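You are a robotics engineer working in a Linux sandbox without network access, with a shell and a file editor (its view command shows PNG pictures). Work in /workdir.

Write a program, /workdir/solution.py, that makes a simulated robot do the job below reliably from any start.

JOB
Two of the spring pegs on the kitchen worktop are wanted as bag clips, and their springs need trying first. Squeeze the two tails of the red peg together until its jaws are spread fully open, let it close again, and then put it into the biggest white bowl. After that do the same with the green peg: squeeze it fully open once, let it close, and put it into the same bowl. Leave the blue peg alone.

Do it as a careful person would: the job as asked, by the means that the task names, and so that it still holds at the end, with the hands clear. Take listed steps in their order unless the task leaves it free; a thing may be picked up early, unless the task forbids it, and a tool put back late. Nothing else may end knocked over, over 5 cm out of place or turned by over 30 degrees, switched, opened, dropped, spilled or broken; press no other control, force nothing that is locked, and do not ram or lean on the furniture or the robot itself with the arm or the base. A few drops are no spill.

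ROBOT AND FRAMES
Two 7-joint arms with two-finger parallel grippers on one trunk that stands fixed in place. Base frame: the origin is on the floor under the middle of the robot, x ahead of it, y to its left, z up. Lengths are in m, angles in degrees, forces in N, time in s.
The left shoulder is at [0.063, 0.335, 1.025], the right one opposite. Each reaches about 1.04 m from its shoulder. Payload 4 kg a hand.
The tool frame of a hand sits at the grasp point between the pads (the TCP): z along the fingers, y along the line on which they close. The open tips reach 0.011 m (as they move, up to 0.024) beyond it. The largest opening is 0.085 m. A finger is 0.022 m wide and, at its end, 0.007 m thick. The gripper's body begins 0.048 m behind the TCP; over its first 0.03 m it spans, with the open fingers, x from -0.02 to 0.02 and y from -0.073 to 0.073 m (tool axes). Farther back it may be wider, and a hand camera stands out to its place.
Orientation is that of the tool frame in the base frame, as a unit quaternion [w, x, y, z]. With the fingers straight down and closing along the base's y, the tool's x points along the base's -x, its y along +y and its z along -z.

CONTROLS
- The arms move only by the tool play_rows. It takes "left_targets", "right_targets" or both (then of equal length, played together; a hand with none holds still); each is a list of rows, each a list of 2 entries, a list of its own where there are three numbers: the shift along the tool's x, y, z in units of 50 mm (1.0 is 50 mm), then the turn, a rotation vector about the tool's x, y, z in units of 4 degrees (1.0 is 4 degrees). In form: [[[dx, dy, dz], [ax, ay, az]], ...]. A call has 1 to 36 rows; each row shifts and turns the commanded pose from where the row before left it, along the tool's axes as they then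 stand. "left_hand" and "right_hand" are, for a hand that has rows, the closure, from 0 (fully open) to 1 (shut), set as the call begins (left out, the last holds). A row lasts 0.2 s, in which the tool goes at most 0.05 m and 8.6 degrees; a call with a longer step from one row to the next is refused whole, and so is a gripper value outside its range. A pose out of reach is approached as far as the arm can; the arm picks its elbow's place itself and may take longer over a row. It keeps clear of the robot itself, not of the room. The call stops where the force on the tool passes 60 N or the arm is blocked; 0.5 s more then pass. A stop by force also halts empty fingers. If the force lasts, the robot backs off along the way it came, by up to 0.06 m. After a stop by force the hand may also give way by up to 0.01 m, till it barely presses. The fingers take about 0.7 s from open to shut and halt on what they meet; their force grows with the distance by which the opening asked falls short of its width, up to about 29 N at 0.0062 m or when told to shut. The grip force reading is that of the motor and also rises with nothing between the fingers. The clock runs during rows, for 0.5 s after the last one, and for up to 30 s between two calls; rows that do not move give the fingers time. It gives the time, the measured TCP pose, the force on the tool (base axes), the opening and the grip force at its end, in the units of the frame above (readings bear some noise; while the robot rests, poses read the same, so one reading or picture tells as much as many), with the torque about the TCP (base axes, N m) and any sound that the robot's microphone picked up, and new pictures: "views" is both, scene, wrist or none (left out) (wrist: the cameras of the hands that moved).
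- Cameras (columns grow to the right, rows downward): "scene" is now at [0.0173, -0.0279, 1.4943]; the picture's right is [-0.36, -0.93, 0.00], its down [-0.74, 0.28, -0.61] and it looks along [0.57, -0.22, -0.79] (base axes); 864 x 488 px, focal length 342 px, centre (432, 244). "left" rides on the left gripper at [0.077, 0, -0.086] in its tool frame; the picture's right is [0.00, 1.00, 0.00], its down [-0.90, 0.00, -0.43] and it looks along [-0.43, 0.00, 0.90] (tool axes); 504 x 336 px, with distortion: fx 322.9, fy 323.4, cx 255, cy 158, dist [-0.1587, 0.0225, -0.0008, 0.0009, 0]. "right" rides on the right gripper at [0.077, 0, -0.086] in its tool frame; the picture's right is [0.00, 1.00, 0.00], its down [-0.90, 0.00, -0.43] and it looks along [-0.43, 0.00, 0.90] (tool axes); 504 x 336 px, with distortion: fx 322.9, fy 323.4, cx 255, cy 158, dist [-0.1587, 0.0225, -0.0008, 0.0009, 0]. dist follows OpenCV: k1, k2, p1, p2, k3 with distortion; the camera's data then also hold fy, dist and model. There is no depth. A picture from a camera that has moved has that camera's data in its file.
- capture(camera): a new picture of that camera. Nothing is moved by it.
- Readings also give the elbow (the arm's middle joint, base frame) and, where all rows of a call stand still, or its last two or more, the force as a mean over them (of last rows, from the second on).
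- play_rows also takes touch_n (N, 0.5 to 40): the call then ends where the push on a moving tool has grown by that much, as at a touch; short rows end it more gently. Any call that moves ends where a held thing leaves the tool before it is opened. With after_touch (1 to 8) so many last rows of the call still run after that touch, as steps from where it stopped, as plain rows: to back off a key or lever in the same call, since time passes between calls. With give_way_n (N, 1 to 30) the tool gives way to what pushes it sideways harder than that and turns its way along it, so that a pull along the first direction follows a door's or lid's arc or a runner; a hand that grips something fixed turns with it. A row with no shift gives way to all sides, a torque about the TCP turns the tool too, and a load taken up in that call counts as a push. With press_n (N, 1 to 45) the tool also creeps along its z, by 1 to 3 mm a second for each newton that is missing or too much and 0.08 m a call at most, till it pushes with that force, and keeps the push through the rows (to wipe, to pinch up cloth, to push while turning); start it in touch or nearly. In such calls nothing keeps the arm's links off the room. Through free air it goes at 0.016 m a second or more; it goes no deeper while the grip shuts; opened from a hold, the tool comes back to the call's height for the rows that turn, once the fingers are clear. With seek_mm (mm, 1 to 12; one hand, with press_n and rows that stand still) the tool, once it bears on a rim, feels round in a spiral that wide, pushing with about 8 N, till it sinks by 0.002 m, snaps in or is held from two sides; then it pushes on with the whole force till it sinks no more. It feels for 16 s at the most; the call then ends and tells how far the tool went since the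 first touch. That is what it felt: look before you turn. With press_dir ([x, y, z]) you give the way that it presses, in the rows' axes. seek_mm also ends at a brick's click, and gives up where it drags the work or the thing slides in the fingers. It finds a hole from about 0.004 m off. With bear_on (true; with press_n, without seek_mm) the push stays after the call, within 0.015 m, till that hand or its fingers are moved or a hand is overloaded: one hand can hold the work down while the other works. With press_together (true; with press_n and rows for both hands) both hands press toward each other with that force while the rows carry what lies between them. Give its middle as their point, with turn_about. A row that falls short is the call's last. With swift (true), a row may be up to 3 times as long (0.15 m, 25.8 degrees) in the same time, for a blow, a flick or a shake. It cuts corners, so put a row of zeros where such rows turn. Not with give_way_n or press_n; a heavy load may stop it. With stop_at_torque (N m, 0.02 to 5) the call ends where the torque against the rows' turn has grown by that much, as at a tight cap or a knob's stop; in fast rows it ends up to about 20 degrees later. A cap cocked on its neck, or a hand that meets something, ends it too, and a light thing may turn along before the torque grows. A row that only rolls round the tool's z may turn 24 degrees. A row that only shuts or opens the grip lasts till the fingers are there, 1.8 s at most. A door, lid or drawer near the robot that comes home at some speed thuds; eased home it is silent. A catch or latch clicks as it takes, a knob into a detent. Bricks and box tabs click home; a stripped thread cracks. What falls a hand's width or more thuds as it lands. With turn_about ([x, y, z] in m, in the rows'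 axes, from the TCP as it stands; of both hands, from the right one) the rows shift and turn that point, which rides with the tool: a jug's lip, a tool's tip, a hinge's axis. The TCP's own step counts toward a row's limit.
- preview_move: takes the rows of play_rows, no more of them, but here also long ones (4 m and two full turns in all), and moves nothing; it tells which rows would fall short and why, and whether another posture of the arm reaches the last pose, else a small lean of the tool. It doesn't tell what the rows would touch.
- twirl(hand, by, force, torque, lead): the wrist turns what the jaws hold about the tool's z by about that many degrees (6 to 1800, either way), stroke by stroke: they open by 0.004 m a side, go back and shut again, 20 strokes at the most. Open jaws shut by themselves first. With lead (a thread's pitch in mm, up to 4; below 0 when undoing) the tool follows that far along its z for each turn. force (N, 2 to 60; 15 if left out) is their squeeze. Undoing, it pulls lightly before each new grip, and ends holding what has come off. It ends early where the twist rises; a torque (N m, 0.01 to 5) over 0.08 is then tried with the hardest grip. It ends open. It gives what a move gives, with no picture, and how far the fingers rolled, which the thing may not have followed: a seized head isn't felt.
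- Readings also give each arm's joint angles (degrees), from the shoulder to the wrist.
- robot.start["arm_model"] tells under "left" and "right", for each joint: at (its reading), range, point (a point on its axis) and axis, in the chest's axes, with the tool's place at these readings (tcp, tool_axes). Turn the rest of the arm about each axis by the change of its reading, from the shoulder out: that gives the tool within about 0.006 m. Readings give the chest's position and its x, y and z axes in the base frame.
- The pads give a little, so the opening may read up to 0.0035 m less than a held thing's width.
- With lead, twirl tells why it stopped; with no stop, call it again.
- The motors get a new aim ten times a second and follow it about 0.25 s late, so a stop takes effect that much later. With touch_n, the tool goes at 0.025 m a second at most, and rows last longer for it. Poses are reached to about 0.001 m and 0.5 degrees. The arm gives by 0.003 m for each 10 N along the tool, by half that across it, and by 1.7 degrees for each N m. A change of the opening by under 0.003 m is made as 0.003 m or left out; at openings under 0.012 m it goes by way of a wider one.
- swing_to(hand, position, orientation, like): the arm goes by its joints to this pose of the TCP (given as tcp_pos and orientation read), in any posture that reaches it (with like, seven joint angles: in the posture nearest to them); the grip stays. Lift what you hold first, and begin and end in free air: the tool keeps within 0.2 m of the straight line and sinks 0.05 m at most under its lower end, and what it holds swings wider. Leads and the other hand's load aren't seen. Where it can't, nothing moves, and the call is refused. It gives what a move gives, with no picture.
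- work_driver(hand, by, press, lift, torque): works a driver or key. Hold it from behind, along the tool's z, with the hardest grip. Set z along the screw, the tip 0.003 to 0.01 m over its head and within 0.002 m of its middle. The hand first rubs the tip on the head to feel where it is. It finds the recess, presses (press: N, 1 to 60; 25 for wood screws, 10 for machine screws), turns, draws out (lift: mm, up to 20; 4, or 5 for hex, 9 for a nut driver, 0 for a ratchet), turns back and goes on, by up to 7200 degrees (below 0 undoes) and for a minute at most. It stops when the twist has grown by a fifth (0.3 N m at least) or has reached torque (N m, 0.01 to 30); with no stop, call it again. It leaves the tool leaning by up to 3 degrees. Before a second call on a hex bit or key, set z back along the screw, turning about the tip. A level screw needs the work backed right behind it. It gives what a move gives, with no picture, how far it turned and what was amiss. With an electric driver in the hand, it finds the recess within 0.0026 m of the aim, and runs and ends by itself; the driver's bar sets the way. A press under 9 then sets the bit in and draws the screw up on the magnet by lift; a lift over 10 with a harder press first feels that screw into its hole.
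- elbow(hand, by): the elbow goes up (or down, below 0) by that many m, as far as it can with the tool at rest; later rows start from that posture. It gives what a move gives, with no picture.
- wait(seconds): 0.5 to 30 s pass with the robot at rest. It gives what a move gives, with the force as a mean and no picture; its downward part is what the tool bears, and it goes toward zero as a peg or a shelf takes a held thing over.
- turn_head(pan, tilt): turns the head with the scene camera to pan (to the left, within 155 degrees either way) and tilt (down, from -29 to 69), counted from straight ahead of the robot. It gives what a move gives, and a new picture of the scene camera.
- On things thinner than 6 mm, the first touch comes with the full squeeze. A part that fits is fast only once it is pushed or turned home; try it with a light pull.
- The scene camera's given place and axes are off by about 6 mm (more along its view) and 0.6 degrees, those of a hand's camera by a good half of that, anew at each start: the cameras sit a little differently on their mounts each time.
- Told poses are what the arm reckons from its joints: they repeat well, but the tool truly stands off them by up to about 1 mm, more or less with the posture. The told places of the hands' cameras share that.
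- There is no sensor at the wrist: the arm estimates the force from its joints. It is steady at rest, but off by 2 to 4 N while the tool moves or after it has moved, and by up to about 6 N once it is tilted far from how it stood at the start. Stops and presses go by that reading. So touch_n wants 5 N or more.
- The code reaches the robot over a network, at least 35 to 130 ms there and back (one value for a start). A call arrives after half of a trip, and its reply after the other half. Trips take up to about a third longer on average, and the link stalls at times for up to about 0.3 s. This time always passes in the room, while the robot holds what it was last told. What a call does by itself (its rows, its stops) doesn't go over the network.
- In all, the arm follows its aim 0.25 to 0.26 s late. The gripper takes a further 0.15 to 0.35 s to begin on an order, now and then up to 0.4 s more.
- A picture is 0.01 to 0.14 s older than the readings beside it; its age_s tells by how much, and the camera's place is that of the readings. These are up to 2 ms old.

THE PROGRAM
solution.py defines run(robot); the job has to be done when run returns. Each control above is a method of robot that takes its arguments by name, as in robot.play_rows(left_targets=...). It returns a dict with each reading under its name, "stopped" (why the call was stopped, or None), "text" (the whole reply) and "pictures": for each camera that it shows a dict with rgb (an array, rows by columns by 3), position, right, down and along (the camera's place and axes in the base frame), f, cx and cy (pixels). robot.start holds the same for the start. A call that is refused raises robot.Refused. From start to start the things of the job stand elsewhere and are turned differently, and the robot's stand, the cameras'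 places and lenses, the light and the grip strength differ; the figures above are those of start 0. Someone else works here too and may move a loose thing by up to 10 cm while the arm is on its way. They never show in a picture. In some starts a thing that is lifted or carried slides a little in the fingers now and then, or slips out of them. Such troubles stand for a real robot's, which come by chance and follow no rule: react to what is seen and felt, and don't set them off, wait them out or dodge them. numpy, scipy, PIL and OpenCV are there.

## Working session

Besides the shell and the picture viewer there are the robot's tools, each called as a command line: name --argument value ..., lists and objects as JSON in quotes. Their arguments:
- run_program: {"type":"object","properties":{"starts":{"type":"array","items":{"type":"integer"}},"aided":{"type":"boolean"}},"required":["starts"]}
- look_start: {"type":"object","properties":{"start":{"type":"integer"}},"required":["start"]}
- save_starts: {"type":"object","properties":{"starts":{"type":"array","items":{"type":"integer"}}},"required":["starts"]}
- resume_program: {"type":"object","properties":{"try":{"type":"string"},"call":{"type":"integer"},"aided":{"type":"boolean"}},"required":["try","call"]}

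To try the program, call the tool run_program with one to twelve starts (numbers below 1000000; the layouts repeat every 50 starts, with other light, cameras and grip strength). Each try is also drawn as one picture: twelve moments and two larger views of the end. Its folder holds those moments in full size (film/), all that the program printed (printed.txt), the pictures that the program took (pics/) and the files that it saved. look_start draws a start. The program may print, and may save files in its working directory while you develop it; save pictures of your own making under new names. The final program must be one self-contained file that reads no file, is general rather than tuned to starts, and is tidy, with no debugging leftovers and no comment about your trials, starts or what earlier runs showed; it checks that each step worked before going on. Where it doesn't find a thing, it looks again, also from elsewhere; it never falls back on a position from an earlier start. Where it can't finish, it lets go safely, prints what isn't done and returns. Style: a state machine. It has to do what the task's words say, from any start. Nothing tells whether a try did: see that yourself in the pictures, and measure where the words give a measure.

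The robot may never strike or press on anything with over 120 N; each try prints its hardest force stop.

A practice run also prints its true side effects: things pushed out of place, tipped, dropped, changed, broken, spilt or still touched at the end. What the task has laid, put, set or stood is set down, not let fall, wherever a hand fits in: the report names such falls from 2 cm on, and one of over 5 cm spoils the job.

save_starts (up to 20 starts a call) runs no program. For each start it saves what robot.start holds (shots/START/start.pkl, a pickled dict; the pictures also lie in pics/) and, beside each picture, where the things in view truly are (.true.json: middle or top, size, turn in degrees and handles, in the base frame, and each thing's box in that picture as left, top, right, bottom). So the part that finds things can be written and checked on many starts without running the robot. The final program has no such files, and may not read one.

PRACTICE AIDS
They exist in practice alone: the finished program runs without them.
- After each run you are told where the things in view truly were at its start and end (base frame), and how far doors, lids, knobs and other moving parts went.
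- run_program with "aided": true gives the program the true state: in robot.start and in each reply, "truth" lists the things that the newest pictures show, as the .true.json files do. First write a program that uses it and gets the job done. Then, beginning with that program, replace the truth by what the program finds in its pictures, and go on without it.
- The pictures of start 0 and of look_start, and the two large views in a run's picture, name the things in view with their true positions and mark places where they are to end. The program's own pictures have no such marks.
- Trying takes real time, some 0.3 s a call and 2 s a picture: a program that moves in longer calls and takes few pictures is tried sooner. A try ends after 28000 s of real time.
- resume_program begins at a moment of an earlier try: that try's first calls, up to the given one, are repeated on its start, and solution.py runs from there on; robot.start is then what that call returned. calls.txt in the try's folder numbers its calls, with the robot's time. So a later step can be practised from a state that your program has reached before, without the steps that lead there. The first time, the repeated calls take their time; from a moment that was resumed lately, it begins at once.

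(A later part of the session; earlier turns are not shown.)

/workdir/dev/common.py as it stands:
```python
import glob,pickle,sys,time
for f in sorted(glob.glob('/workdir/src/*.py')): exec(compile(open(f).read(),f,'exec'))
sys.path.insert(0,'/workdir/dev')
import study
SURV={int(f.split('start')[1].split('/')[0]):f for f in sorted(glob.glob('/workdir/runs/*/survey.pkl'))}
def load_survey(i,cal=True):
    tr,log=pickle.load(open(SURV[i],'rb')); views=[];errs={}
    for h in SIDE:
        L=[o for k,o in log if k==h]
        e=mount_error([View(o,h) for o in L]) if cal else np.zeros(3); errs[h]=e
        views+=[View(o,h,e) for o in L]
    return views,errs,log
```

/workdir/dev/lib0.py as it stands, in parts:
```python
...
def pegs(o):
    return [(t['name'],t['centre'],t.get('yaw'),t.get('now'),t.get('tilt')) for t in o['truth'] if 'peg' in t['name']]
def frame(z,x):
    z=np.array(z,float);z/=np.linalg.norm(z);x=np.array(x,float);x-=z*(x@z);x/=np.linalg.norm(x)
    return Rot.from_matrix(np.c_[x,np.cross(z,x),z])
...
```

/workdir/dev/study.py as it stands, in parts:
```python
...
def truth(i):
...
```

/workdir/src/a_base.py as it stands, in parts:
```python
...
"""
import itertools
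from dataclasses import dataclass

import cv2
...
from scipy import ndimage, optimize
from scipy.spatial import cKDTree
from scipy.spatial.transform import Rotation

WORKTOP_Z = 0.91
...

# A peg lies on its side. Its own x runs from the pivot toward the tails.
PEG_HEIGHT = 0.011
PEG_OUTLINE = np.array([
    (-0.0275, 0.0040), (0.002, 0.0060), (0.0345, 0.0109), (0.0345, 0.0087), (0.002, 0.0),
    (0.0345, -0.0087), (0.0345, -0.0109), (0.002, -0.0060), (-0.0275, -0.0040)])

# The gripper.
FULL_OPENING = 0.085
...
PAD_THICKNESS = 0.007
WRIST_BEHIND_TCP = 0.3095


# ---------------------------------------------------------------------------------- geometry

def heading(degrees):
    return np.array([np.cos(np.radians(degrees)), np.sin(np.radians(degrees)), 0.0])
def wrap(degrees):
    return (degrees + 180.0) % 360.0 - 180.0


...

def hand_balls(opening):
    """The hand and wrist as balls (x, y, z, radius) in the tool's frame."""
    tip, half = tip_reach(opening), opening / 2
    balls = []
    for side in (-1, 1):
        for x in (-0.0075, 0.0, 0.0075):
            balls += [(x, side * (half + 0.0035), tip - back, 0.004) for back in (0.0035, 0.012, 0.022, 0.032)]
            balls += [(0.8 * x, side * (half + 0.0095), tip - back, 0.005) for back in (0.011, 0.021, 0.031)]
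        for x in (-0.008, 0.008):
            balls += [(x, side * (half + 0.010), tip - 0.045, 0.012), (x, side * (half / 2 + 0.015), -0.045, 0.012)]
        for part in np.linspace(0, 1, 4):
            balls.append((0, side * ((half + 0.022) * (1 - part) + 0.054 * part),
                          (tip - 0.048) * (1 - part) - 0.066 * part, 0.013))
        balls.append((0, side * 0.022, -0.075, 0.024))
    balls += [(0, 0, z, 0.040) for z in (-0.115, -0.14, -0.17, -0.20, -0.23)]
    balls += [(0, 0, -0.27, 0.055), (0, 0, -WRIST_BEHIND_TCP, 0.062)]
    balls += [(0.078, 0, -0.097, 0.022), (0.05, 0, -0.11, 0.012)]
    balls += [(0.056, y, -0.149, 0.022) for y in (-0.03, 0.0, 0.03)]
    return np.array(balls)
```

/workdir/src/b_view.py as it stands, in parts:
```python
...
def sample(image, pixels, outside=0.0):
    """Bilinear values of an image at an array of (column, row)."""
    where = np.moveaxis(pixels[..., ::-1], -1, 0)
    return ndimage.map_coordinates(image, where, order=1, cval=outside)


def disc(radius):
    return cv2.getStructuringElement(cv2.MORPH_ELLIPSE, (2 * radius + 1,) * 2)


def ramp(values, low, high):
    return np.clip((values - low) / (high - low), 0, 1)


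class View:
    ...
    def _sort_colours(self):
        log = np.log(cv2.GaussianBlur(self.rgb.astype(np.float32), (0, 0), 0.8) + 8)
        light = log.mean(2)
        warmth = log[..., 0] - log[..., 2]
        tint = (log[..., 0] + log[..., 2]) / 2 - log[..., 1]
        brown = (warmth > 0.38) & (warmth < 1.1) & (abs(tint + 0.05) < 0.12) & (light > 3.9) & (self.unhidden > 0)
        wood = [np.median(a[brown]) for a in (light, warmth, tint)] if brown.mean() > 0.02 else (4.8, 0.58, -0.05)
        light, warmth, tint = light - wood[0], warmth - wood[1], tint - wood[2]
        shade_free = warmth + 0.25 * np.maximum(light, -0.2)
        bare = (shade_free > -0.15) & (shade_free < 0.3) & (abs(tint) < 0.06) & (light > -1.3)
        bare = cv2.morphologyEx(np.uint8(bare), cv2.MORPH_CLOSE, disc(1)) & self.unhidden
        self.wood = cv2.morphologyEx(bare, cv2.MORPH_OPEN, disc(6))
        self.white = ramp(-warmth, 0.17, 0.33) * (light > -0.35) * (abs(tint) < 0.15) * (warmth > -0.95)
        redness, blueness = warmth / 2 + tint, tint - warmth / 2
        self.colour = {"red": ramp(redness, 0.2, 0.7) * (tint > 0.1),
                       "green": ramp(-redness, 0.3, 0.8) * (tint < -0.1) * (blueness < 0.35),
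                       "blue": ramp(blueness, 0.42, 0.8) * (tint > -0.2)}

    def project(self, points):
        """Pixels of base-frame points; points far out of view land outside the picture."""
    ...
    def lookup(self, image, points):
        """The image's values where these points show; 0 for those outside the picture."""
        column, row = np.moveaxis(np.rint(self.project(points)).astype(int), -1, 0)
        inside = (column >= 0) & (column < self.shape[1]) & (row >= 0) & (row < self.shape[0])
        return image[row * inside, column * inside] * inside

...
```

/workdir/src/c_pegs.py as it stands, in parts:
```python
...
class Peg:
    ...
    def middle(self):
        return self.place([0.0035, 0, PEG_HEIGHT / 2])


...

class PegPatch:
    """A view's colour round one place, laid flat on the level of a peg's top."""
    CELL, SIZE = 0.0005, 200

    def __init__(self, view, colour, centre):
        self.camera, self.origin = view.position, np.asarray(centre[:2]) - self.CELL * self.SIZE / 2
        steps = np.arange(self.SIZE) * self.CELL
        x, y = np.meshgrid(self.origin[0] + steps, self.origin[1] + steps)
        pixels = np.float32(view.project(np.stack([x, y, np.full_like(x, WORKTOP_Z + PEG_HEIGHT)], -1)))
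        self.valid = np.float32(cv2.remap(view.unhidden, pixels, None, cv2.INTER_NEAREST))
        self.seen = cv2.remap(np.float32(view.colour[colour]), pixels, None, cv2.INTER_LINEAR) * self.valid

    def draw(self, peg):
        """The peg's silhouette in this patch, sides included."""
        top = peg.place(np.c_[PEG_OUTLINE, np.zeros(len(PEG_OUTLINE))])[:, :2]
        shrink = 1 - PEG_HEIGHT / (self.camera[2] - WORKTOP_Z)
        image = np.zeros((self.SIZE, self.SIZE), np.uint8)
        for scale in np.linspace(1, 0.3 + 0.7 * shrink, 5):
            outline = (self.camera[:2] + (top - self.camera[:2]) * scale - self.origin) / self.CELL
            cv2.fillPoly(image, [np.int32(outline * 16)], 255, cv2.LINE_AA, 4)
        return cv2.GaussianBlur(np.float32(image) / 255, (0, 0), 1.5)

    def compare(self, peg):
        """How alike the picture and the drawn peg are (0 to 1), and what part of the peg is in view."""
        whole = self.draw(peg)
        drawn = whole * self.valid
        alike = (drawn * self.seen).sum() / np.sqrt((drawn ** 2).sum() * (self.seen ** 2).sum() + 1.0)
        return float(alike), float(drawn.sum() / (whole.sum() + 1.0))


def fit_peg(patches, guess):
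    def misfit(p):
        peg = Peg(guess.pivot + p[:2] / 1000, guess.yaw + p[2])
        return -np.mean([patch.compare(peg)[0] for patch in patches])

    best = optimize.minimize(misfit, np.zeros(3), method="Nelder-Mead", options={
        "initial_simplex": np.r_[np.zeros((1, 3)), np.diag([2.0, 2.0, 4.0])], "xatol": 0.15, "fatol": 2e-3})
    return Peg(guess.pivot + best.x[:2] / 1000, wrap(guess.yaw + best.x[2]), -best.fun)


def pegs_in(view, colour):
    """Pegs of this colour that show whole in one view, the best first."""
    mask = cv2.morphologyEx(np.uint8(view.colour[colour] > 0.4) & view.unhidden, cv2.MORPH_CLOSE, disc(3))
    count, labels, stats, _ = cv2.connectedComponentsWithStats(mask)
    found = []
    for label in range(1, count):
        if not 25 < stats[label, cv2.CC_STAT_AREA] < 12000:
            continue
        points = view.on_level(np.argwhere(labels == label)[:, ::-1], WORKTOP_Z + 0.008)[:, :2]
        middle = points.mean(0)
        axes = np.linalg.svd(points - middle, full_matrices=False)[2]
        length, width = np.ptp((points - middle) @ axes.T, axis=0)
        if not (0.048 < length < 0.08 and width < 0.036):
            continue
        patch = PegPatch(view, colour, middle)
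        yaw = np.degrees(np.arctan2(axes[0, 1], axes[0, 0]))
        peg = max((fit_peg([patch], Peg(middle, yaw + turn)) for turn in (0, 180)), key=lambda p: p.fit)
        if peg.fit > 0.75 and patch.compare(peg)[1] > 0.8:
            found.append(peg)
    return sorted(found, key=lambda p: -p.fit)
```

View /workdir/dev/a.png

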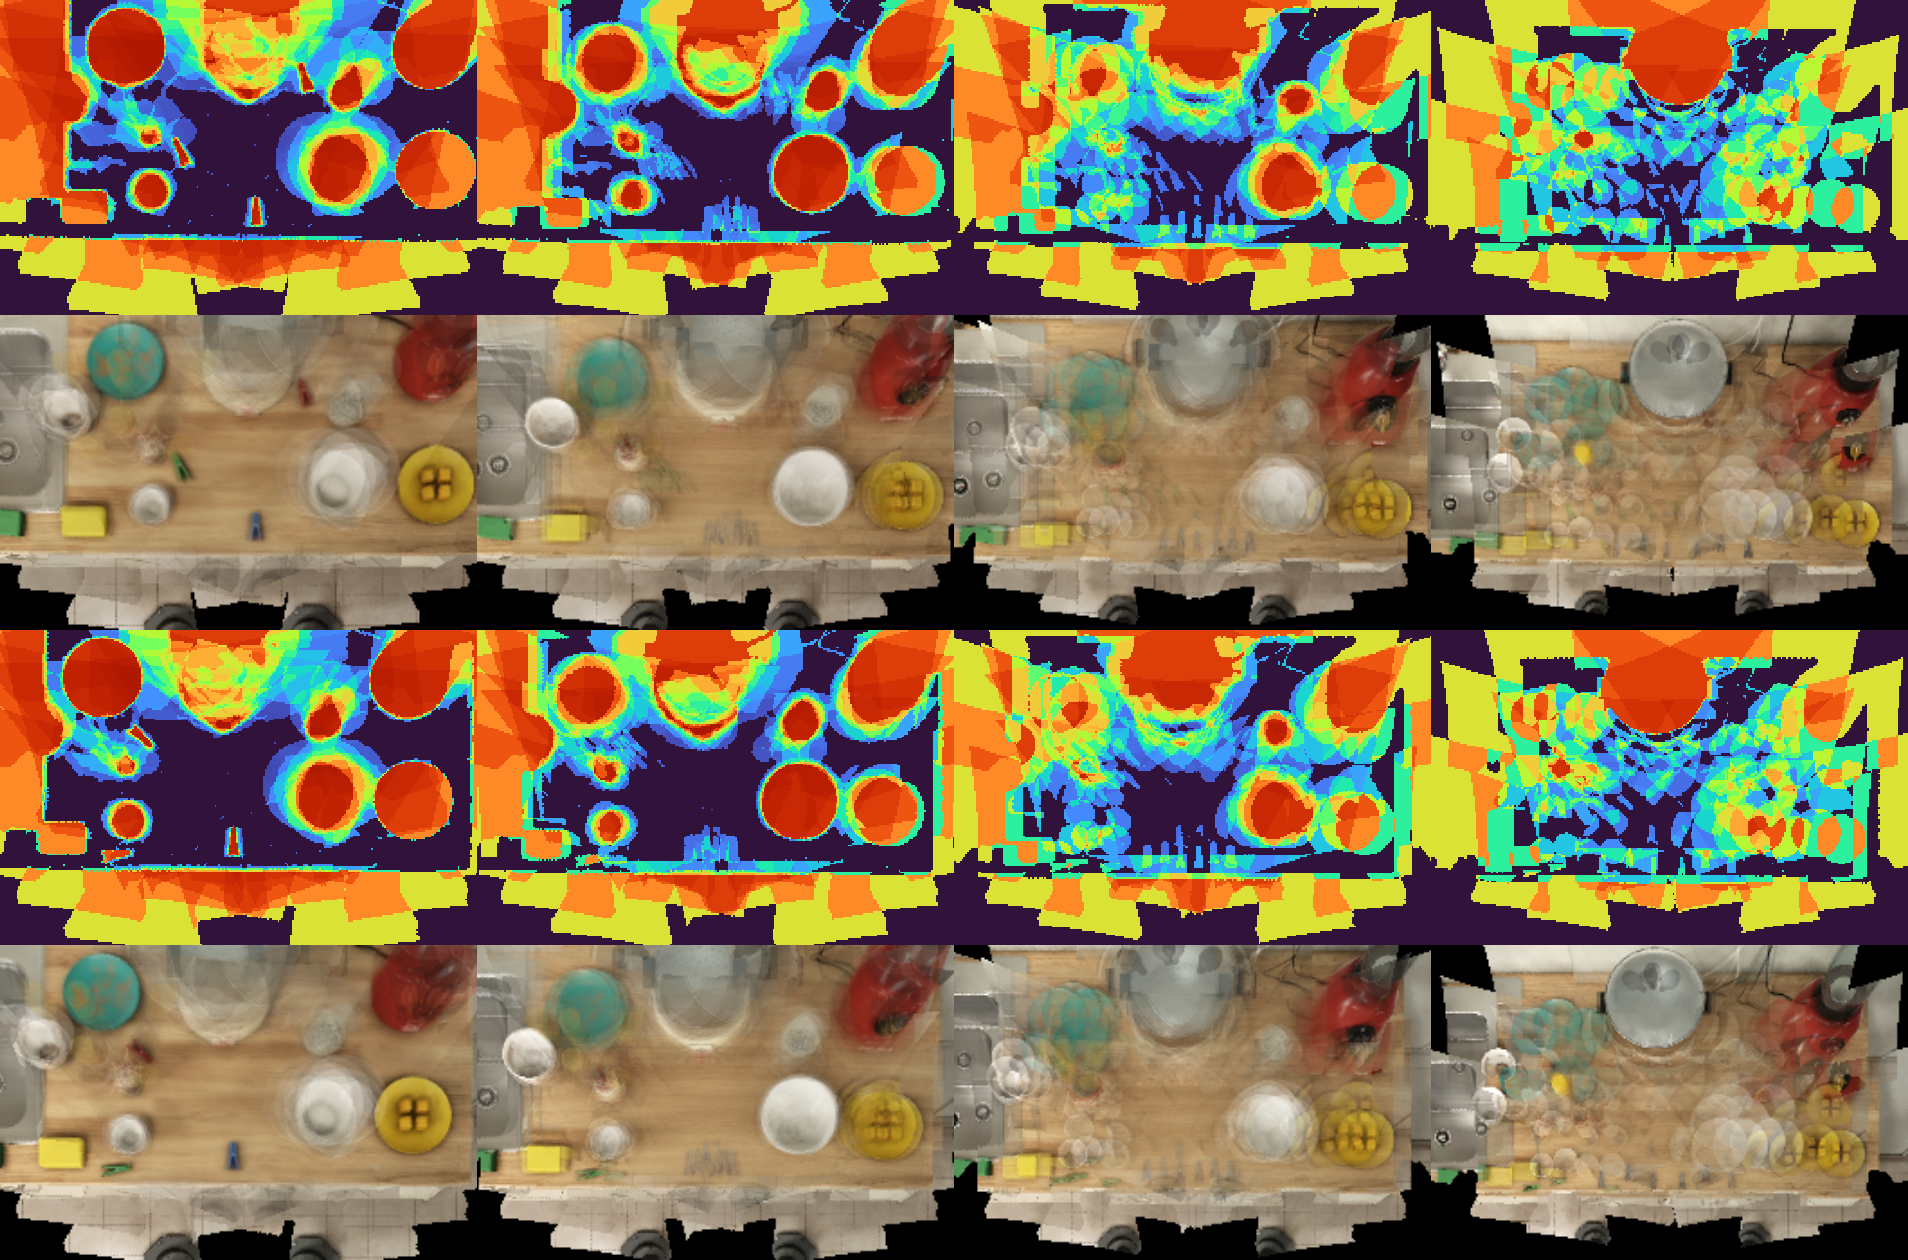

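```bash
cd /workdir && python3 - <<'E'
import re
s=open('src/b_view.py').read()
s=s.replace('''        self.white = ramp(-warmth, 0.17, 0.33) * (light > -0.35) * (abs(tint) < 0.15) * (warmth > -0.95)
''','')
s=s.replace('''                       "blue": ramp(blueness, 0.42, 0.8) * (tint > -0.2)}''','''                       "blue": ramp(blueness, 0.42, 0.8) * (tint > -0.2),
                       "yellow": ramp(-blueness, 0.25, 0.55) * (abs(redness - 0.15) < 0.35) * (light > -0.6),
                       "white": ramp(-warmth, 0.17, 0.33) * (light > -0.35) * (abs(tint) < 0.15) * (warmth > -0.95),
                       "grey": ramp(-warmth, 0.2, 0.4) * (abs(tint) < 0.15) * (warmth > -0.95)}''')
open('src/b_view.py','w').write(s)
E
cat > src/d_map.py <<'E'


# ------------------------------------------------------------------------------------- the map

CELL = 0.0025
GRID_X, GRID_Y = np.arange(0.36, 1.08, CELL), np.arange(-0.52, 0.56, CELL)
GRID = np.stack(np.meshgrid(GRID_X, GRID_Y, indexing="ij"), -1)


def level(height):
    """The map's cells as points at this height over the worktop."""
    return np.dstack([GRID, np.full(GRID.shape[:2], WORKTOP_Z + height)])


def share_of(views, colour, height):
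    """For each cell at this height, the share of the views that show the colour there."""
    points = level(height)
    shown = sum(v.lookup(v.colour[colour] * v.unhidden, points) for v in views)
    return shown / (sum(v.lookup(v.unhidden, points).astype(float) for v in views) + 0.7)


@dataclass
class Rim:
    """A level circle: the rim of a bowl or the edge of a lid."""
    centre: np.ndarray
    radius: float
    height: float
    fit: float = 0.0

    def ring(self, outward=0.0):
        angles = np.linspace(0, 2 * np.pi, 60, endpoint=False)
        circle = np.c_[np.cos(angles), np.sin(angles)] * (self.radius + outward)
        return np.c_[circle + self.centre, np.full(60, WORKTOP_Z + self.height)]

    def radii(self):
        """The distance of each of the map's cells from the middle."""
        return np.linalg.norm(GRID - self.centre, axis=-1)


def rim_contrast(views, colour, rim, gap):
    """How much more of the colour there is just inside a rim than just outside, where it shows."""
    total = count = 0.0
    inner, outer = rim.ring(-gap), rim.ring(gap)
    for view in views:
        shows = view.lookup(view.unhidden, inner) * view.lookup(view.unhidden, outer)
        image = view.colour[colour]
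        total += shows @ (sample(image, view.project(inner)) - sample(image, view.project(outer)))
        count += shows.sum()
    return total / (count + 5)


def fit_rim(views, colour, guess, free=4):
    """Fit a rim's middle (free=2), or its middle, radius and height (free=4)."""
    def moved(change):
        change = np.r_[change, np.zeros(4 - free)]
        return Rim(rim.centre + change[:2], rim.radius + change[2], rim.height + change[3])

    rim = guess
    for gap in (0.007, 0.003):
        best = optimize.minimize(
            lambda p: -rim_contrast(views, colour, moved(p), gap), np.zeros(free), method="Nelder-Mead",
            options={"initial_simplex": np.r_[np.zeros((1, free)), np.eye(free) * gap * 1.5],
                     "xatol": 4e-4, "fatol": 2e-3})
        rim = moved(best.x)
    rim.fit = -best.fun
    return rim


def find_rim(views, colour, radius, height):
    """The best place for a round top of this colour and size."""
    inner, outer = disc(round(radius / CELL)), disc(round(radius / CELL) + 5)
    inner = np.pad(inner, 5)
    kernel = inner / inner.sum() - 0.5 * (outer > inner) / (outer > inner).sum()
    match = cv2.filter2D(share_of(views, colour, height), -1, kernel)
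    return fit_rim(views, colour, Rim(GRID[np.unravel_index(match.argmax(), match.shape)], radius, height), free=2)


def find_white_vessels(views, worktop):
    """The white bowls and cups on the worktop, the biggest first."""
    depth = ndimage.distance_transform_edt((share_of(views, "white", 0.05) > 0.5) & worktop) * CELL
    vessels = []
    while depth.max() > 0.02:
        cell = np.unravel_index(depth.argmax(), depth.shape)
        guess = Rim(GRID[cell], depth[cell] + CELL, 0.055)
        depth[guess.radii() < 1.3 * guess.radius] = 0
        rim = fit_rim(views, "white", guess)
        new = all(np.linalg.norm(rim.centre - other.centre) > other.radius for other in vessels)
        if new and rim.fit > 0.4 and 0.015 < rim.height < 0.12 and 0.03 < rim.radius < 0.14:
            vessels.append(rim)
    return sorted(vessels, key=lambda rim: -rim.radius)


def find_worktop(views):
    """The cells of the worktop: the hull of those where wood is seen."""
    wood = sum(v.lookup(v.wood, level(0)).astype(int) for v in views) > 0
    labels = ndimage.label(wood)[0]
    cells = np.argwhere(labels == np.bincount(labels[wood]).argmax())
    hull = cv2.fillConvexPoly(np.zeros(wood.shape, np.uint8), cv2.convexHull(np.int32(cells[:, ::-1])), 1)
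    return cv2.erode(hull, disc(3)) > 0


def uncarved(views, cells, height):
    """Those of the cells where no view sees bare wood through this height."""
    points = level(height)[cells]
    left = cells.copy()
    left[cells] = sum(v.lookup(v.wood, points).astype(int) for v in views) == 0
    return cv2.morphologyEx(np.uint8(left), cv2.MORPH_OPEN, disc(1)) > 0


def carve(views, worktop):
    """The height of what may stand on each cell."""
    heights, standing = np.zeros(worktop.shape), worktop
    for low, high in zip(LAYERS[1:], LAYERS[2:]):
        standing = uncarved(views, standing, low)
        heights[standing] = high
    return heights
E
cat >> src/a_base.py <<'E'
E
python3 - <<'E'
s=open('/workdir/src/a_base.py').read()
s=s.replace('''# The gripper.''','''# Heights over the worktop at which the map is cut.
LAYERS = np.array([0.0, 0.011, 0.024, 0.036, 0.048, 0.06, 0.074, 0.088, 0.105, 0.13, 0.16, 0.178, 0.2, 0.225, 0.42])

# The gripper.''')
open('/workdir/src/a_base.py','w').write(s)
E
cat > dev/t6.py <<'E'
exec(open('/workdir/dev/common.py').read())
ims=[]
for i in [0,1,5,7,10,12,15,19]:
    views,errs,log=load_survey(i); tr=study.truth(i); t=time.time(); o=tr['off']
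    wt=find_worktop(views)
    f=lambda b:((b.centre-o).round(3).tolist(),round(float(b.radius),3),round(float(b.height),3),round(float(b.fit),2))
    print(i,tr['bowl']-o,[f(b) for b in find_white_vessels(views,wt)],round(time.time()-t,1))
    print('   ',f(find_rim(views,'grey',.11,.165)),f(find_rim(views,'yellow',.017,.168)),round(time.time()-t,1))
    print('   ',f(fit_rim(views,'grey',find_rim(views,'grey',.11,.165))),f(fit_rim(views,'yellow',find_rim(views,'yellow',.017,.168))))
    t=time.time();H=carve(views,wt); print('   ',round(time.time()-t,1))
    im=cv2.applyColorMap(np.uint8(np.clip(H/.24,0,1)*255),cv2.COLORMAP_TURBO); im[~wt]=90
    ims.append(im[::-1,::-1])
cv2.imwrite('/workdir/dev/a.png',np.vstack([np.hstack(ims[:4]),np.hstack(ims[4:])]))
E
python3 dev/t6.py
```

```text
0 [ 0.623 -0.197] [([0.623, -0.199], 0.086, 0.068, 0.85), ([0.581, 0.198], 0.043, 0.031, 0.98), ([0.798, -0.233], 0.042, 0.084, 0.57)] 10.1
    ([0.888, -0.013], 0.11, 0.165, 0.43) ([0.701, 0.199], 0.017, 0.168, 0.59) 10.8
    ([0.892, -0.012], 0.113, 0.164, 0.49) ([0.701, 0.2], 0.018, 0.166, 0.62)
    0.2
1 [ 0.601 -0.217] [([0.6, -0.217], 0.086, 0.07, 0.91), ([0.58, 0.199], 0.043, 0.03, 0.97), ([0.799, -0.231], 0.042, 0.084, 0.65)] 5.8
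    ([0.886, -0.011], 0.11, 0.165, 0.51) ([0.7, 0.2], 0.017, 0.168, 0.69) 6.6
    ([0.891, -0.011], 0.113, 0.163, 0.59) ([0.701, 0.2], 0.019, 0.166, 0.71)
    0.2
5 [ 0.621 -0.203] [([0.62, -0.203], 0.086, 0.072, 0.9), ([0.582, 0.199], 0.042, 0.032, 0.96), ([0.798, -0.229], 0.042, 0.086, 0.59)] 4.9
    ([0.887, -0.011], 0.11, 0.165, 0.53) ([0.702, 0.199], 0.017, 0.168, 0.6) 5.5
    ([0.888, -0.011], 0.111, 0.165, 0.54) ([0.701, 0.198], 0.017, 0.17, 0.65)
    0.2
7 [ 0.626 -0.227] [([0.626, -0.227], 0.086, 0.071, 0.89), ([0.58, 0.2], 0.043, 0.034, 0.98), ([0.8, -0.23], 0.042, 0.084, 0.67)] 7.4
    ([0.888, -0.011], 0.11, 0.165, 0.54) ([0.702, 0.201], 0.017, 0.168, 0.68) 7.9
    ([0.89, -0.01], 0.112, 0.165, 0.6) ([0.7, 0.2], 0.017, 0.17, 0.71)
    0.2
10 [ 0.539 -0.21 ] [([0.538, -0.21], 0.087, 0.07, 0.84), ([0.58, 0.2], 0.043, 0.031, 0.95), ([0.8, -0.23], 0.042, 0.084, 0.68)] 7.5
    ([0.888, -0.011], 0.11, 0.165, 0.51) ([0.703, 0.2], 0.017, 0.168, 0.67) 8.1
    ([0.89, -0.01], 0.113, 0.165, 0.57) ([0.701, 0.199], 0.017, 0.17, 0.7)
    0.2
12 [ 0.64 -0.17] [([0.64, -0.17], 0.086, 0.069, 0.89), ([0.58, 0.2], 0.043, 0.031, 0.98), ([0.801, -0.23], 0.042, 0.085, 0.65)] 5.7
    ([0.888, -0.01], 0.11, 0.165, 0.52) ([0.702, 0.201], 0.017, 0.168, 0.7) 6.3
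    ([0.892, -0.01], 0.113, 0.162, 0.6) ([0.701, 0.2], 0.018, 0.169, 0.75)
    0.2
15 [ 0.611 -0.198] [([0.611, -0.197], 0.086, 0.069, 0.93), ([0.58, 0.201], 0.043, 0.032, 0.98), ([0.801, -0.23], 0.042, 0.083, 0.65)] 12.1
    ([0.886, -0.009], 0.11, 0.165, 0.44) ([0.702, 0.202], 0.017, 0.168, 0.67) 12.7
    ([0.891, -0.009], 0.113, 0.162, 0.54) ([0.7, 0.201], 0.018, 0.169, 0.68)
    0.2
19 [ 0.627 -0.144] [([0.627, -0.145], 0.086, 0.07, 0.9), ([0.77, 0.379], 0.06, 0.052, 0.47), ([0.58, 0.199], 0.043, 0.032, 0.96), ([0.8, -0.23], 0.042, 0.085, 0.65)] 10.7
    ([0.889, -0.009], 0.11, 0.165, 0.41) ([0.701, 0.201], 0.017, 0.168, 0.6) 11.3
    ([0.89, -0.011], 0.112, 0.166, 0.48) ([0.7, 0.199], 0.018, 0.17, 0.68)
    0.2
```

View /workdir/dev/a.png

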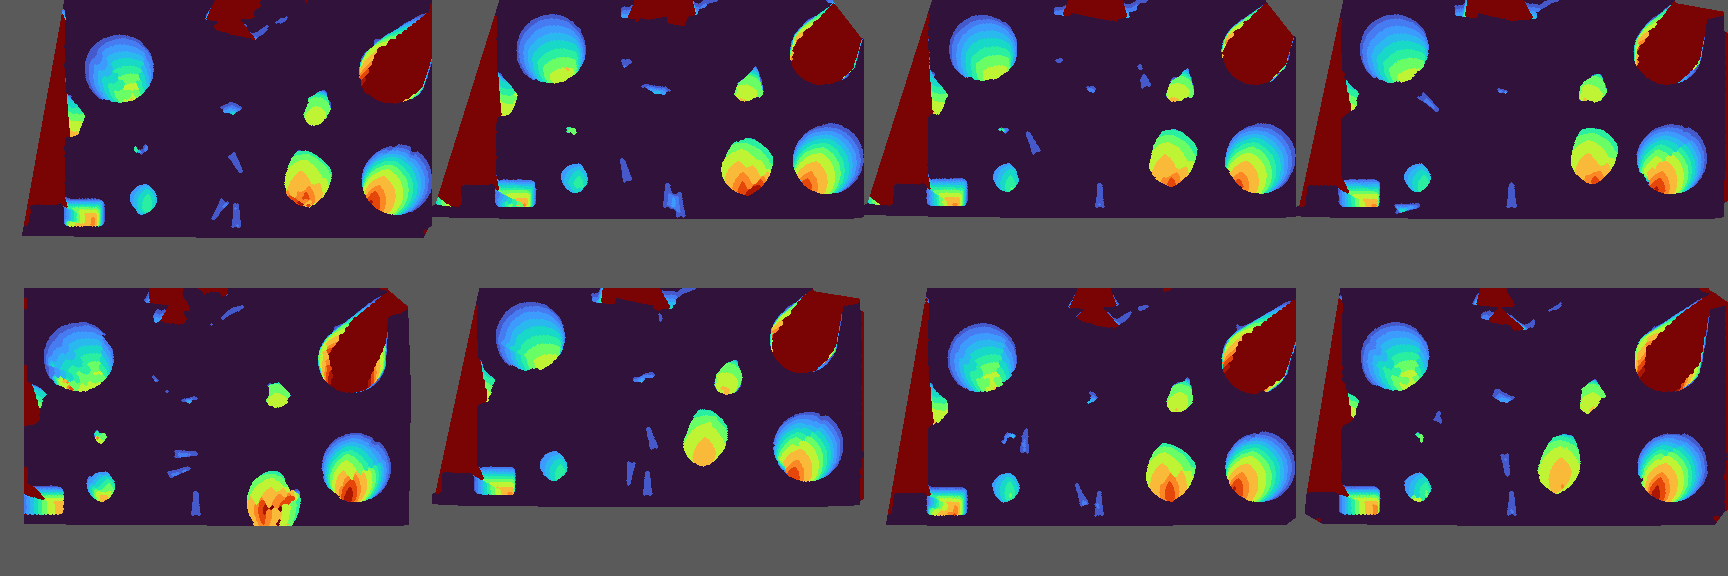

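```bash
cd /workdir && python3 - <<'E'
s=open('src/a_base.py').read()
a=s.index('# A peg lies on its side.'); b=s.index('# The gripper.')
s=s[:a]+'''# A peg lies on its side. Its own x runs from the pivot toward the tails; LEVER is one half of it.
PEG_HEIGHT = 0.011
FULL_SPREAD = 24.0
LEVER = np.array([(-0.0275, 0.0, 0), (-0.0275, 0.004, 0), (0.002, 0.006, 0),
                  (0.0345, 0.0109, 0), (0.0345, 0.0087, 0), (0.002, 0.0, 0)])

# Round things: the colour, radius and height of the top to look for, and the discs (radius,
# height) that the thing fills. White vessels are measured, starting from the sizes listed.
STEAMER = ("grey", 0.112, 0.165), ((0.113, 0.175), (0.08, 0.2), (0.025, 0.22))
BOTTLE = ("yellow", 0.017, 0.169), ((0.029, 0.13), (0.02, 0.175))
VESSEL_SIZES = (0.085, 0.07), (0.042, 0.033), (0.06, 0.055), (0.042, 0.085)
BOWL_FLOOR_RADIUS, BOWL_FLOOR_HEIGHT = 0.03, 0.007
LOW_THINGS, TALL_THINGS = 0.035, 0.42

'''+s[b:]
s=s.replace('''WRIST_BEHIND_TCP = 0.3095
''','''WRIST_BEHIND_TCP = 0.3095

# The left arm; the right one is its mirror image.
SHOULDER = np.array([0.06, 0.332, 1.025])
UPPER_ARM, FOREARM, WRIST_REACH = 0.4208, 0.3143, 0.726
''')
s=s.replace('import itertools\nfrom dataclasses import dataclass\n','import functools\nimport itertools\nfrom dataclasses import dataclass, replace\n').replace('from scipy.spatial import cKDTree\n','')
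s=s.replace('def hand_balls','@functools.cache\ndef hand_balls')
open('src/a_base.py','w').write(s)

s=open('src/c_pegs.py').read()
a=s.index('@dataclass'); b=s.index('class PegPatch')
s=s[:a]+'''@dataclass
class Peg:
    """A peg: its pivot, the heading of its tails, its jaws' angle and how well it fits the pictures."""
    pivot: np.ndarray
    yaw: float
    spread: float = 0.0
    fit: float = 1.0

    def place(self, points):
        """Base-frame places of points (x, y, height) given in the peg's frame."""
        return Rotation.from_euler("z", self.yaw, degrees=True).apply(points) + (*self.pivot, WORKTOP_Z)

    def levers(self):
        """The outlines of its two halves on the worktop."""
        lever = Rotation.from_euler("z", -self.spread / 2, degrees=True).apply(LEVER)
        return self.place(np.r_[lever, lever * (1, -1, 1)])[:, :2].reshape(2, -1, 2)

    def shift_from(self, other):
        """The farthest that any part of it lies from where the other has it."""
        return np.linalg.norm(self.levers() - other.levers(), axis=-1).max()


'''+s[b:]
s=s.replace('''        top = peg.place(np.c_[PEG_OUTLINE, np.zeros(len(PEG_OUTLINE))])[:, :2]
''','''        top = peg.levers()
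''')
s=s.replace('''            outline = (self.camera[:2] + (top - self.camera[:2]) * scale - self.origin) / self.CELL
            cv2.fillPoly(image, [np.int32(outline * 16)], 255, cv2.LINE_AA, 4)
''','''            for outline in (self.camera[:2] + (top - self.camera[:2]) * scale - self.origin) / self.CELL:
                cv2.fillPoly(image, [np.int32(outline * 16)], 255, cv2.LINE_AA, 4)
''')
a=s.index('def fit_peg'); b=s.index('def pegs_in')
s=s[:a]+'''def fit_peg(patch, guess, free=3):
    """Fit a peg's place and heading (free=3), or the spread of its jaws too (free=4)."""
    def moved(change):
        change = np.r_[change, np.zeros(4 - free)]
        return Peg(guess.pivot + change[:2] / 1000, wrap(guess.yaw + change[2]), guess.spread + change[3])

    best = optimize.minimize(lambda p: -patch.compare(moved(p))[0], np.zeros(free), method="Nelder-Mead", options={
        "initial_simplex": np.r_[np.zeros((1, free)), np.diag([2.0, 2.0, 4.0, 6.0][:free])],
        "xatol": 0.15, "fatol": 2e-3})
    return replace(moved(best.x), fit=-best.fun)


'''+s[b:]
s=s.replace('fit_peg([patch], Peg','fit_peg(patch, Peg')
s+='''

def find_peg(views, colour):
    """The peg of this colour that the most views agree on, or None."""
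    found = [peg for view in views for peg in pegs_in(view, colour)]
    best, most = None, 1.2
    while found:
        first = max(found, key=lambda p: p.fit)
        alike = [p for p in found if p.shift_from(first) < 0.01]
        found = [p for p in found if p.shift_from(first) >= 0.01]
        peg = Peg(np.median([p.pivot for p in alike], 0), first.yaw + np.median([wrap(p.yaw - first.yaw) for p in alike]))
        scores = np.array([PegPatch(view, colour, peg.pivot).compare(peg)[0] for view in views])
        support = ramp(scores, 0.55, 0.85).sum()
        if support > most:
            best, most = replace(peg, fit=support), support
    return best
'''
open('src/c_pegs.py','w').write(s)

s=open('src/d_map.py').read()
a=s.index('def rim_contrast'); b=s.index('def fit_rim')
s=s[:a]+'''def rim_contrast(views, colour, rim, gap):
    """How much more of the colour there is just inside a rim than just outside, where it shows."""
    total = count = 0.0
    rings = np.array([rim.ring(-gap), rim.ring(gap)])
    for view in views:
        pixels = view.project(rings)
        shows = sample(view.unhidden, pixels).min(0)
        inner, outer = sample(view.colour[colour], pixels)
        total += shows @ (inner - outer)
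        count += shows.sum()
    return total / (count + 5)


'''+s[b:]
s=s.replace('''    rim = guess
    for gap''','''    rim = guess
    views = [v for v in views if v.lookup(v.unhidden, guess.ring()).any()]
    for gap''')
a=s.index('def find_rim'); b=s.index('def find_worktop')
s=s[:a]+'''def find_rim(views, colour, radius, height, where, free=2):
    """The round top of this colour and about this size that fits best, with its middle in where."""
    inner, outer = np.pad(disc(round(radius / CELL)), 5), disc(round(radius / CELL) + 5)
    kernel = inner / inner.sum() - 0.5 * (outer > inner) / (outer > inner).sum()
    match = cv2.filter2D(share_of(views, colour, height), -1, kernel) * where
    return fit_rim(views, colour, Rim(GRID[np.unravel_index(match.argmax(), match.shape)], radius, height), free)


def find_white_vessels(views, where):
    """The white bowls and cups, the biggest first."""
    vessels = []
    for radius, height in VESSEL_SIZES:
        rim = find_rim(views, "white", radius, height, where, free=4)
        if rim.fit > 0.3 and 0.015 < rim.height < 0.12 and 0.03 < rim.radius < 0.11:
            vessels.append(rim)
            where = where & (rim.radii() > rim.radius + 0.03)
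    return sorted(vessels, key=lambda rim: -rim.radius)


'''+s[b:]
a=s.index('def uncarved')
s=s[:a]+'''def uncarved(views, cells, height, least=1):
    """Those of the cells where no view sees bare wood through this height, without small specks."""
    points = level(height)[cells]
    left = cells.copy()
    left[cells] = sum(v.lookup(v.wood, points).astype(int) for v in views) == 0
    return cv2.morphologyEx(np.uint8(left), cv2.MORPH_OPEN, disc(least)) > 0


def grown(cells, by):
    return cv2.dilate(np.uint8(cells), disc(round(by / CELL))) > 0


def peg_cells(peg):
    outline = cv2.convexHull(np.int32((peg.levers().reshape(-1, 2) - GRID[0, 0])[:, ::-1] / CELL * 16))
    return cv2.fillConvexPoly(np.zeros(GRID.shape[:2], np.uint8), outline, 255, cv2.LINE_AA, 4) > 200


class Obstacles:
    """Distances to what stands in a height map."""

    def __init__(self, heights):
        heights = np.where(heights > PEG_HEIGHT, np.ceil(heights / 0.005 - 1e-6) * 0.005, heights)
        self.tops = np.unique(heights[heights > 0])
        self.plans = np.stack([ndimage.distance_transform_edt(heights < top) * CELL - CELL / 2 for top in self.tops], -1)
        self.plans = np.float32(np.maximum(self.plans, 0))

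    def distance(self, points):
        cell = np.clip(np.rint((points[..., :2] - GRID[0, 0]) / CELL).astype(int), 0, np.array(GRID.shape[:2]) - 1)
        above = np.maximum(np.float32(points[..., 2:] - WORKTOP_Z) - np.float32(self.tops), 0)
        return np.sqrt((self.plans[cell[..., 0], cell[..., 1]] ** 2 + above ** 2).min(-1))


class Room:
    """What stands on the worktop: the pegs, the biggest white bowl, and a height map of the rest."""

    def __init__(self, views):
        self.worktop = find_worktop(views)
        self.pegs = {colour: find_peg(views, colour) for colour in ("red", "green", "blue")}
        steamer, bottle = (find_rim(views, *top, self.worktop) for top, _ in (STEAMER, BOTTLE))
        vessels = find_white_vessels(views, grown(self.worktop, 0.05) & (steamer.radii() > steamer.radius))
        self.bowl = vessels[0] if vessels else None
        self.complete = bool(vessels) and min(steamer.fit, bottle.fit) > 0.25
        self.tops = steamer, bottle, vessels

        low = uncarved(views, self.worktop, PEG_HEIGHT)
        for rim in vessels:
            low &= rim.radii() > rim.radius + 0.015
        for peg in filter(None, self.pegs.values()):
            low &= ~grown(peg_cells(peg), 0.01)
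        tall = uncarved(views, uncarved(views, low, 0.12), 0.22, least=8)
        handles = uncarved(views, steamer.radii() < steamer.radius + 0.03, steamer.height - 0.01)
        parts = [(low, LOW_THINGS), (grown(tall, 0.01), TALL_THINGS), (handles, steamer.height)]
        parts += [(rim.radii() < rim.radius, rim.height) for rim in vessels[1:]]
        for rim, (_, discs) in ((steamer, STEAMER), (bottle, BOTTLE)):
            parts += [(rim.radii() < radius, height) for radius, height in discs]
        self.heights = np.max([cells * height for cells, height in parts], 0)

    def obstacles(self, without=None):
        """Everything but the peg of that colour."""
        radii = self.bowl.radii()
        wall = np.interp(radii, [BOWL_FLOOR_RADIUS + 0.01, self.bowl.radius - 0.005], [0, self.bowl.height])
        heights = np.maximum(self.heights, np.ceil(wall * 5 / self.bowl.height - 1e-6) * self.bowl.height / 5 * (radii < self.bowl.radius))
        for colour, peg in self.pegs.items():
            if peg and colour != without:
                heights = np.maximum(heights, peg_cells(peg) * PEG_HEIGHT)
        return Obstacles(heights)
'''
open('src/d_map.py','w').write(s)
E
cat > dev/t6.py <<'E'
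exec(open('/workdir/dev/common.py').read())
ims=[];rooms={}
for i in SURV:
    views,errs,log=load_survey(i); tr=study.truth(i); t=time.time(); o=tr['off']
    R=Room(views)
    f=lambda b:((b.centre-o).round(3).tolist(),round(float(b.radius),3),round(float(b.height),3),round(float(b.fit),2))
    print(i,R.complete,[f(b) for b in R.tops[2]],round(time.time()-t,1))
    print('   ',[(c,p and (((p.pivot-tr[c][0])*1000).round(1).tolist(),round(wrap(p.yaw-tr[c][1]),1),round(p.fit,1))) for c,p in R.pegs.items()])
    t=time.time();ob=R.obstacles();t=time.time()-t
    H=np.max((ob.plans<=0)*ob.tops,-1)
    im=cv2.applyColorMap(np.uint8(np.clip(H/.24,0,1)**.6*255),cv2.COLORMAP_TURBO); im[~R.worktop&(H==0)]=90
    ims.append(im[::-1,::-1]); rooms[i]=R.__dict__
print(t,ob.tops)
pickle.dump(rooms,open('/workdir/dev/rooms.pkl','wb'))
while len(ims)%4: ims.append(ims[0]*0)
cv2.imwrite('/workdir/dev/a.png',np.vstack([np.hstack(ims[k:k+4]) for k in range(0,len(ims),4)]))
E
python3 dev/t6.py 2>&1 | sed 's/np.float64//g'
```

```text
5 True [([0.62, -0.203], 0.086, 0.073, 0.9), ([0.771, 0.376], 0.058, 0.051, 0.43), ([0.582, 0.199], 0.042, 0.032, 0.96), ([0.798, -0.229], 0.042, 0.086, 0.59)] 2.8
    [('red', ([1.1, -1.2], (-0.0), (9.5))), ('green', ([1.8, -1.6], (0.1), (9.1))), ('blue', ([1.0, -0.4], (-0.3), (8.0)))]
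7 True [([0.626, -0.227], 0.086, 0.071, 0.89), ([0.77, 0.381], 0.061, 0.052, 0.46), ([0.58, 0.2], 0.043, 0.034, 0.98), ([0.8, -0.23], 0.042, 0.084, 0.67)] 2.3
    [('red', ([0.3, 0.3], (0.6), (7.3))), ('green', ([1.5, -0.1], (0.6), (4.0))), ('blue', ([0.9, -0.6], (0.1), (8.0)))]
1 True [([0.601, -0.217], 0.086, 0.07, 0.9), ([0.771, 0.38], 0.061, 0.049, 0.41), ([0.58, 0.199], 0.043, 0.031, 0.98), ([0.8, -0.231], 0.042, 0.084, 0.65)] 2.4
    [('red', ([-0.1, -0.8], (0.1), (7.0))), ('green', ([-1.1, -0.6], (-0.1), (10.0))), ('blue', ([-0.9, -1.2], (0.3), (8.0)))]
15 True [([0.611, -0.198], 0.086, 0.068, 0.93), ([0.77, 0.383], 0.06, 0.049, 0.48), ([0.58, 0.201], 0.043, 0.032, 0.98), ([0.801, -0.23], 0.042, 0.083, 0.65)] 2.3
    [('red', ([-0.2, 1.3], (0.4), (8.0))), ('green', ([0.8, 1.2], (0.1), (7.8))), ('blue', ([0.1, 0.4], (-0.1), (7.0)))]
16 True [([0.589, -0.175], 0.086, 0.072, 0.94), ([0.771, 0.379], 0.059, 0.051, 0.58), ([0.8, -0.23], 0.043, 0.084, 0.73), ([0.58, 0.2], 0.043, 0.033, 0.99)] 2.7
    [('red', ([1.0, 0.6], (0.4), (12.0))), ('green', ([1.1, -0.3], (0.4), (10.5))), ('blue', ([1.6, 0.2], (-0.2), (9.0)))]
19 True [([0.627, -0.145], 0.086, 0.07, 0.9), ([0.58, 0.199], 0.043, 0.032, 0.96), ([0.8, -0.23], 0.042, 0.085, 0.65)] 2.6
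    [('red', ([1.3, 0.4], (-0.0), (9.4))), ('green', ([2.2, -0.6], (0.8), (9.4))), ('blue', ([1.1, -0.6], (-0.1), (7.0)))]
4 True [([0.578, -0.201], 0.085, 0.071, 0.9), ([0.578, 0.199], 0.042, 0.035, 0.97), ([0.799, -0.23], 0.042, 0.084, 0.76)] 2.7
    [('red', ([-1.0, 0.2], (-0.2), (11.8))), ('green', ([-2.0, 1.5], (0.4), (11.7))), ('blue', ([-1.5, 0.2], (-0.1), (11.0)))]
6 True [([0.559, -0.205], 0.086, 0.07, 0.78), ([0.58, 0.199], 0.043, 0.032, 0.98), ([0.8, -0.231], 0.042, 0.085, 0.74)] 2.6
    [('red', ([1.0, -0.2], (0.0), (13.0))), ('green', ([0.3, 0.1], (-0.6), (10.0))), ('blue', ([0.5, -0.2], (-0.2), (10.0)))]
0 True [([0.623, -0.199], 0.086, 0.069, 0.85), ([0.772, 0.38], 0.06, 0.048, 0.43), ([0.581, 0.198], 0.043, 0.031, 0.98), ([0.799, -0.233], 0.042, 0.083, 0.57)] 2.4
    [('red', ([2.3, -2.6], (0.0), (11.6))), ('green', ([1.9, -2.3], (-0.0), (7.8))), ('blue', ([0.1, -2.6], (-0.2), (7.0)))]
10 True [([0.538, -0.211], 0.086, 0.07, 0.84), ([0.768, 0.382], 0.063, 0.054, 0.41), ([0.581, 0.2], 0.043, 0.031, 0.95), ([0.8, -0.23], 0.042, 0.084, 0.68)] 2.2
    [('red', ([2.2, -1.5], (0.1), (6.1))), ('green', ([2.3, -0.1], (0.6), (7.1))), ('blue', ([0.7, -1.1], (-0.1), (5.9)))]
12 True [([0.64, -0.17], 0.086, 0.069, 0.9), ([0.772, 0.378], 0.059, 0.051, 0.43), ([0.58, 0.2], 0.043, 0.031, 0.98), ([0.8, -0.23], 0.042, 0.085, 0.65)] 2.6
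    [('red', ([0.8, 0.4], (0.2), (10.1))), ('green', ([0.8, 0.2], (0.2), (8.3))), ('blue', ([-0.2, 0.2], (-0.0), (8.0)))]
0.0511472225189209 [0.011 0.015 0.03  0.035 0.045 0.055 0.07  0.085 0.13  0.165 0.175 0.2
 0.22  0.42 ]
```

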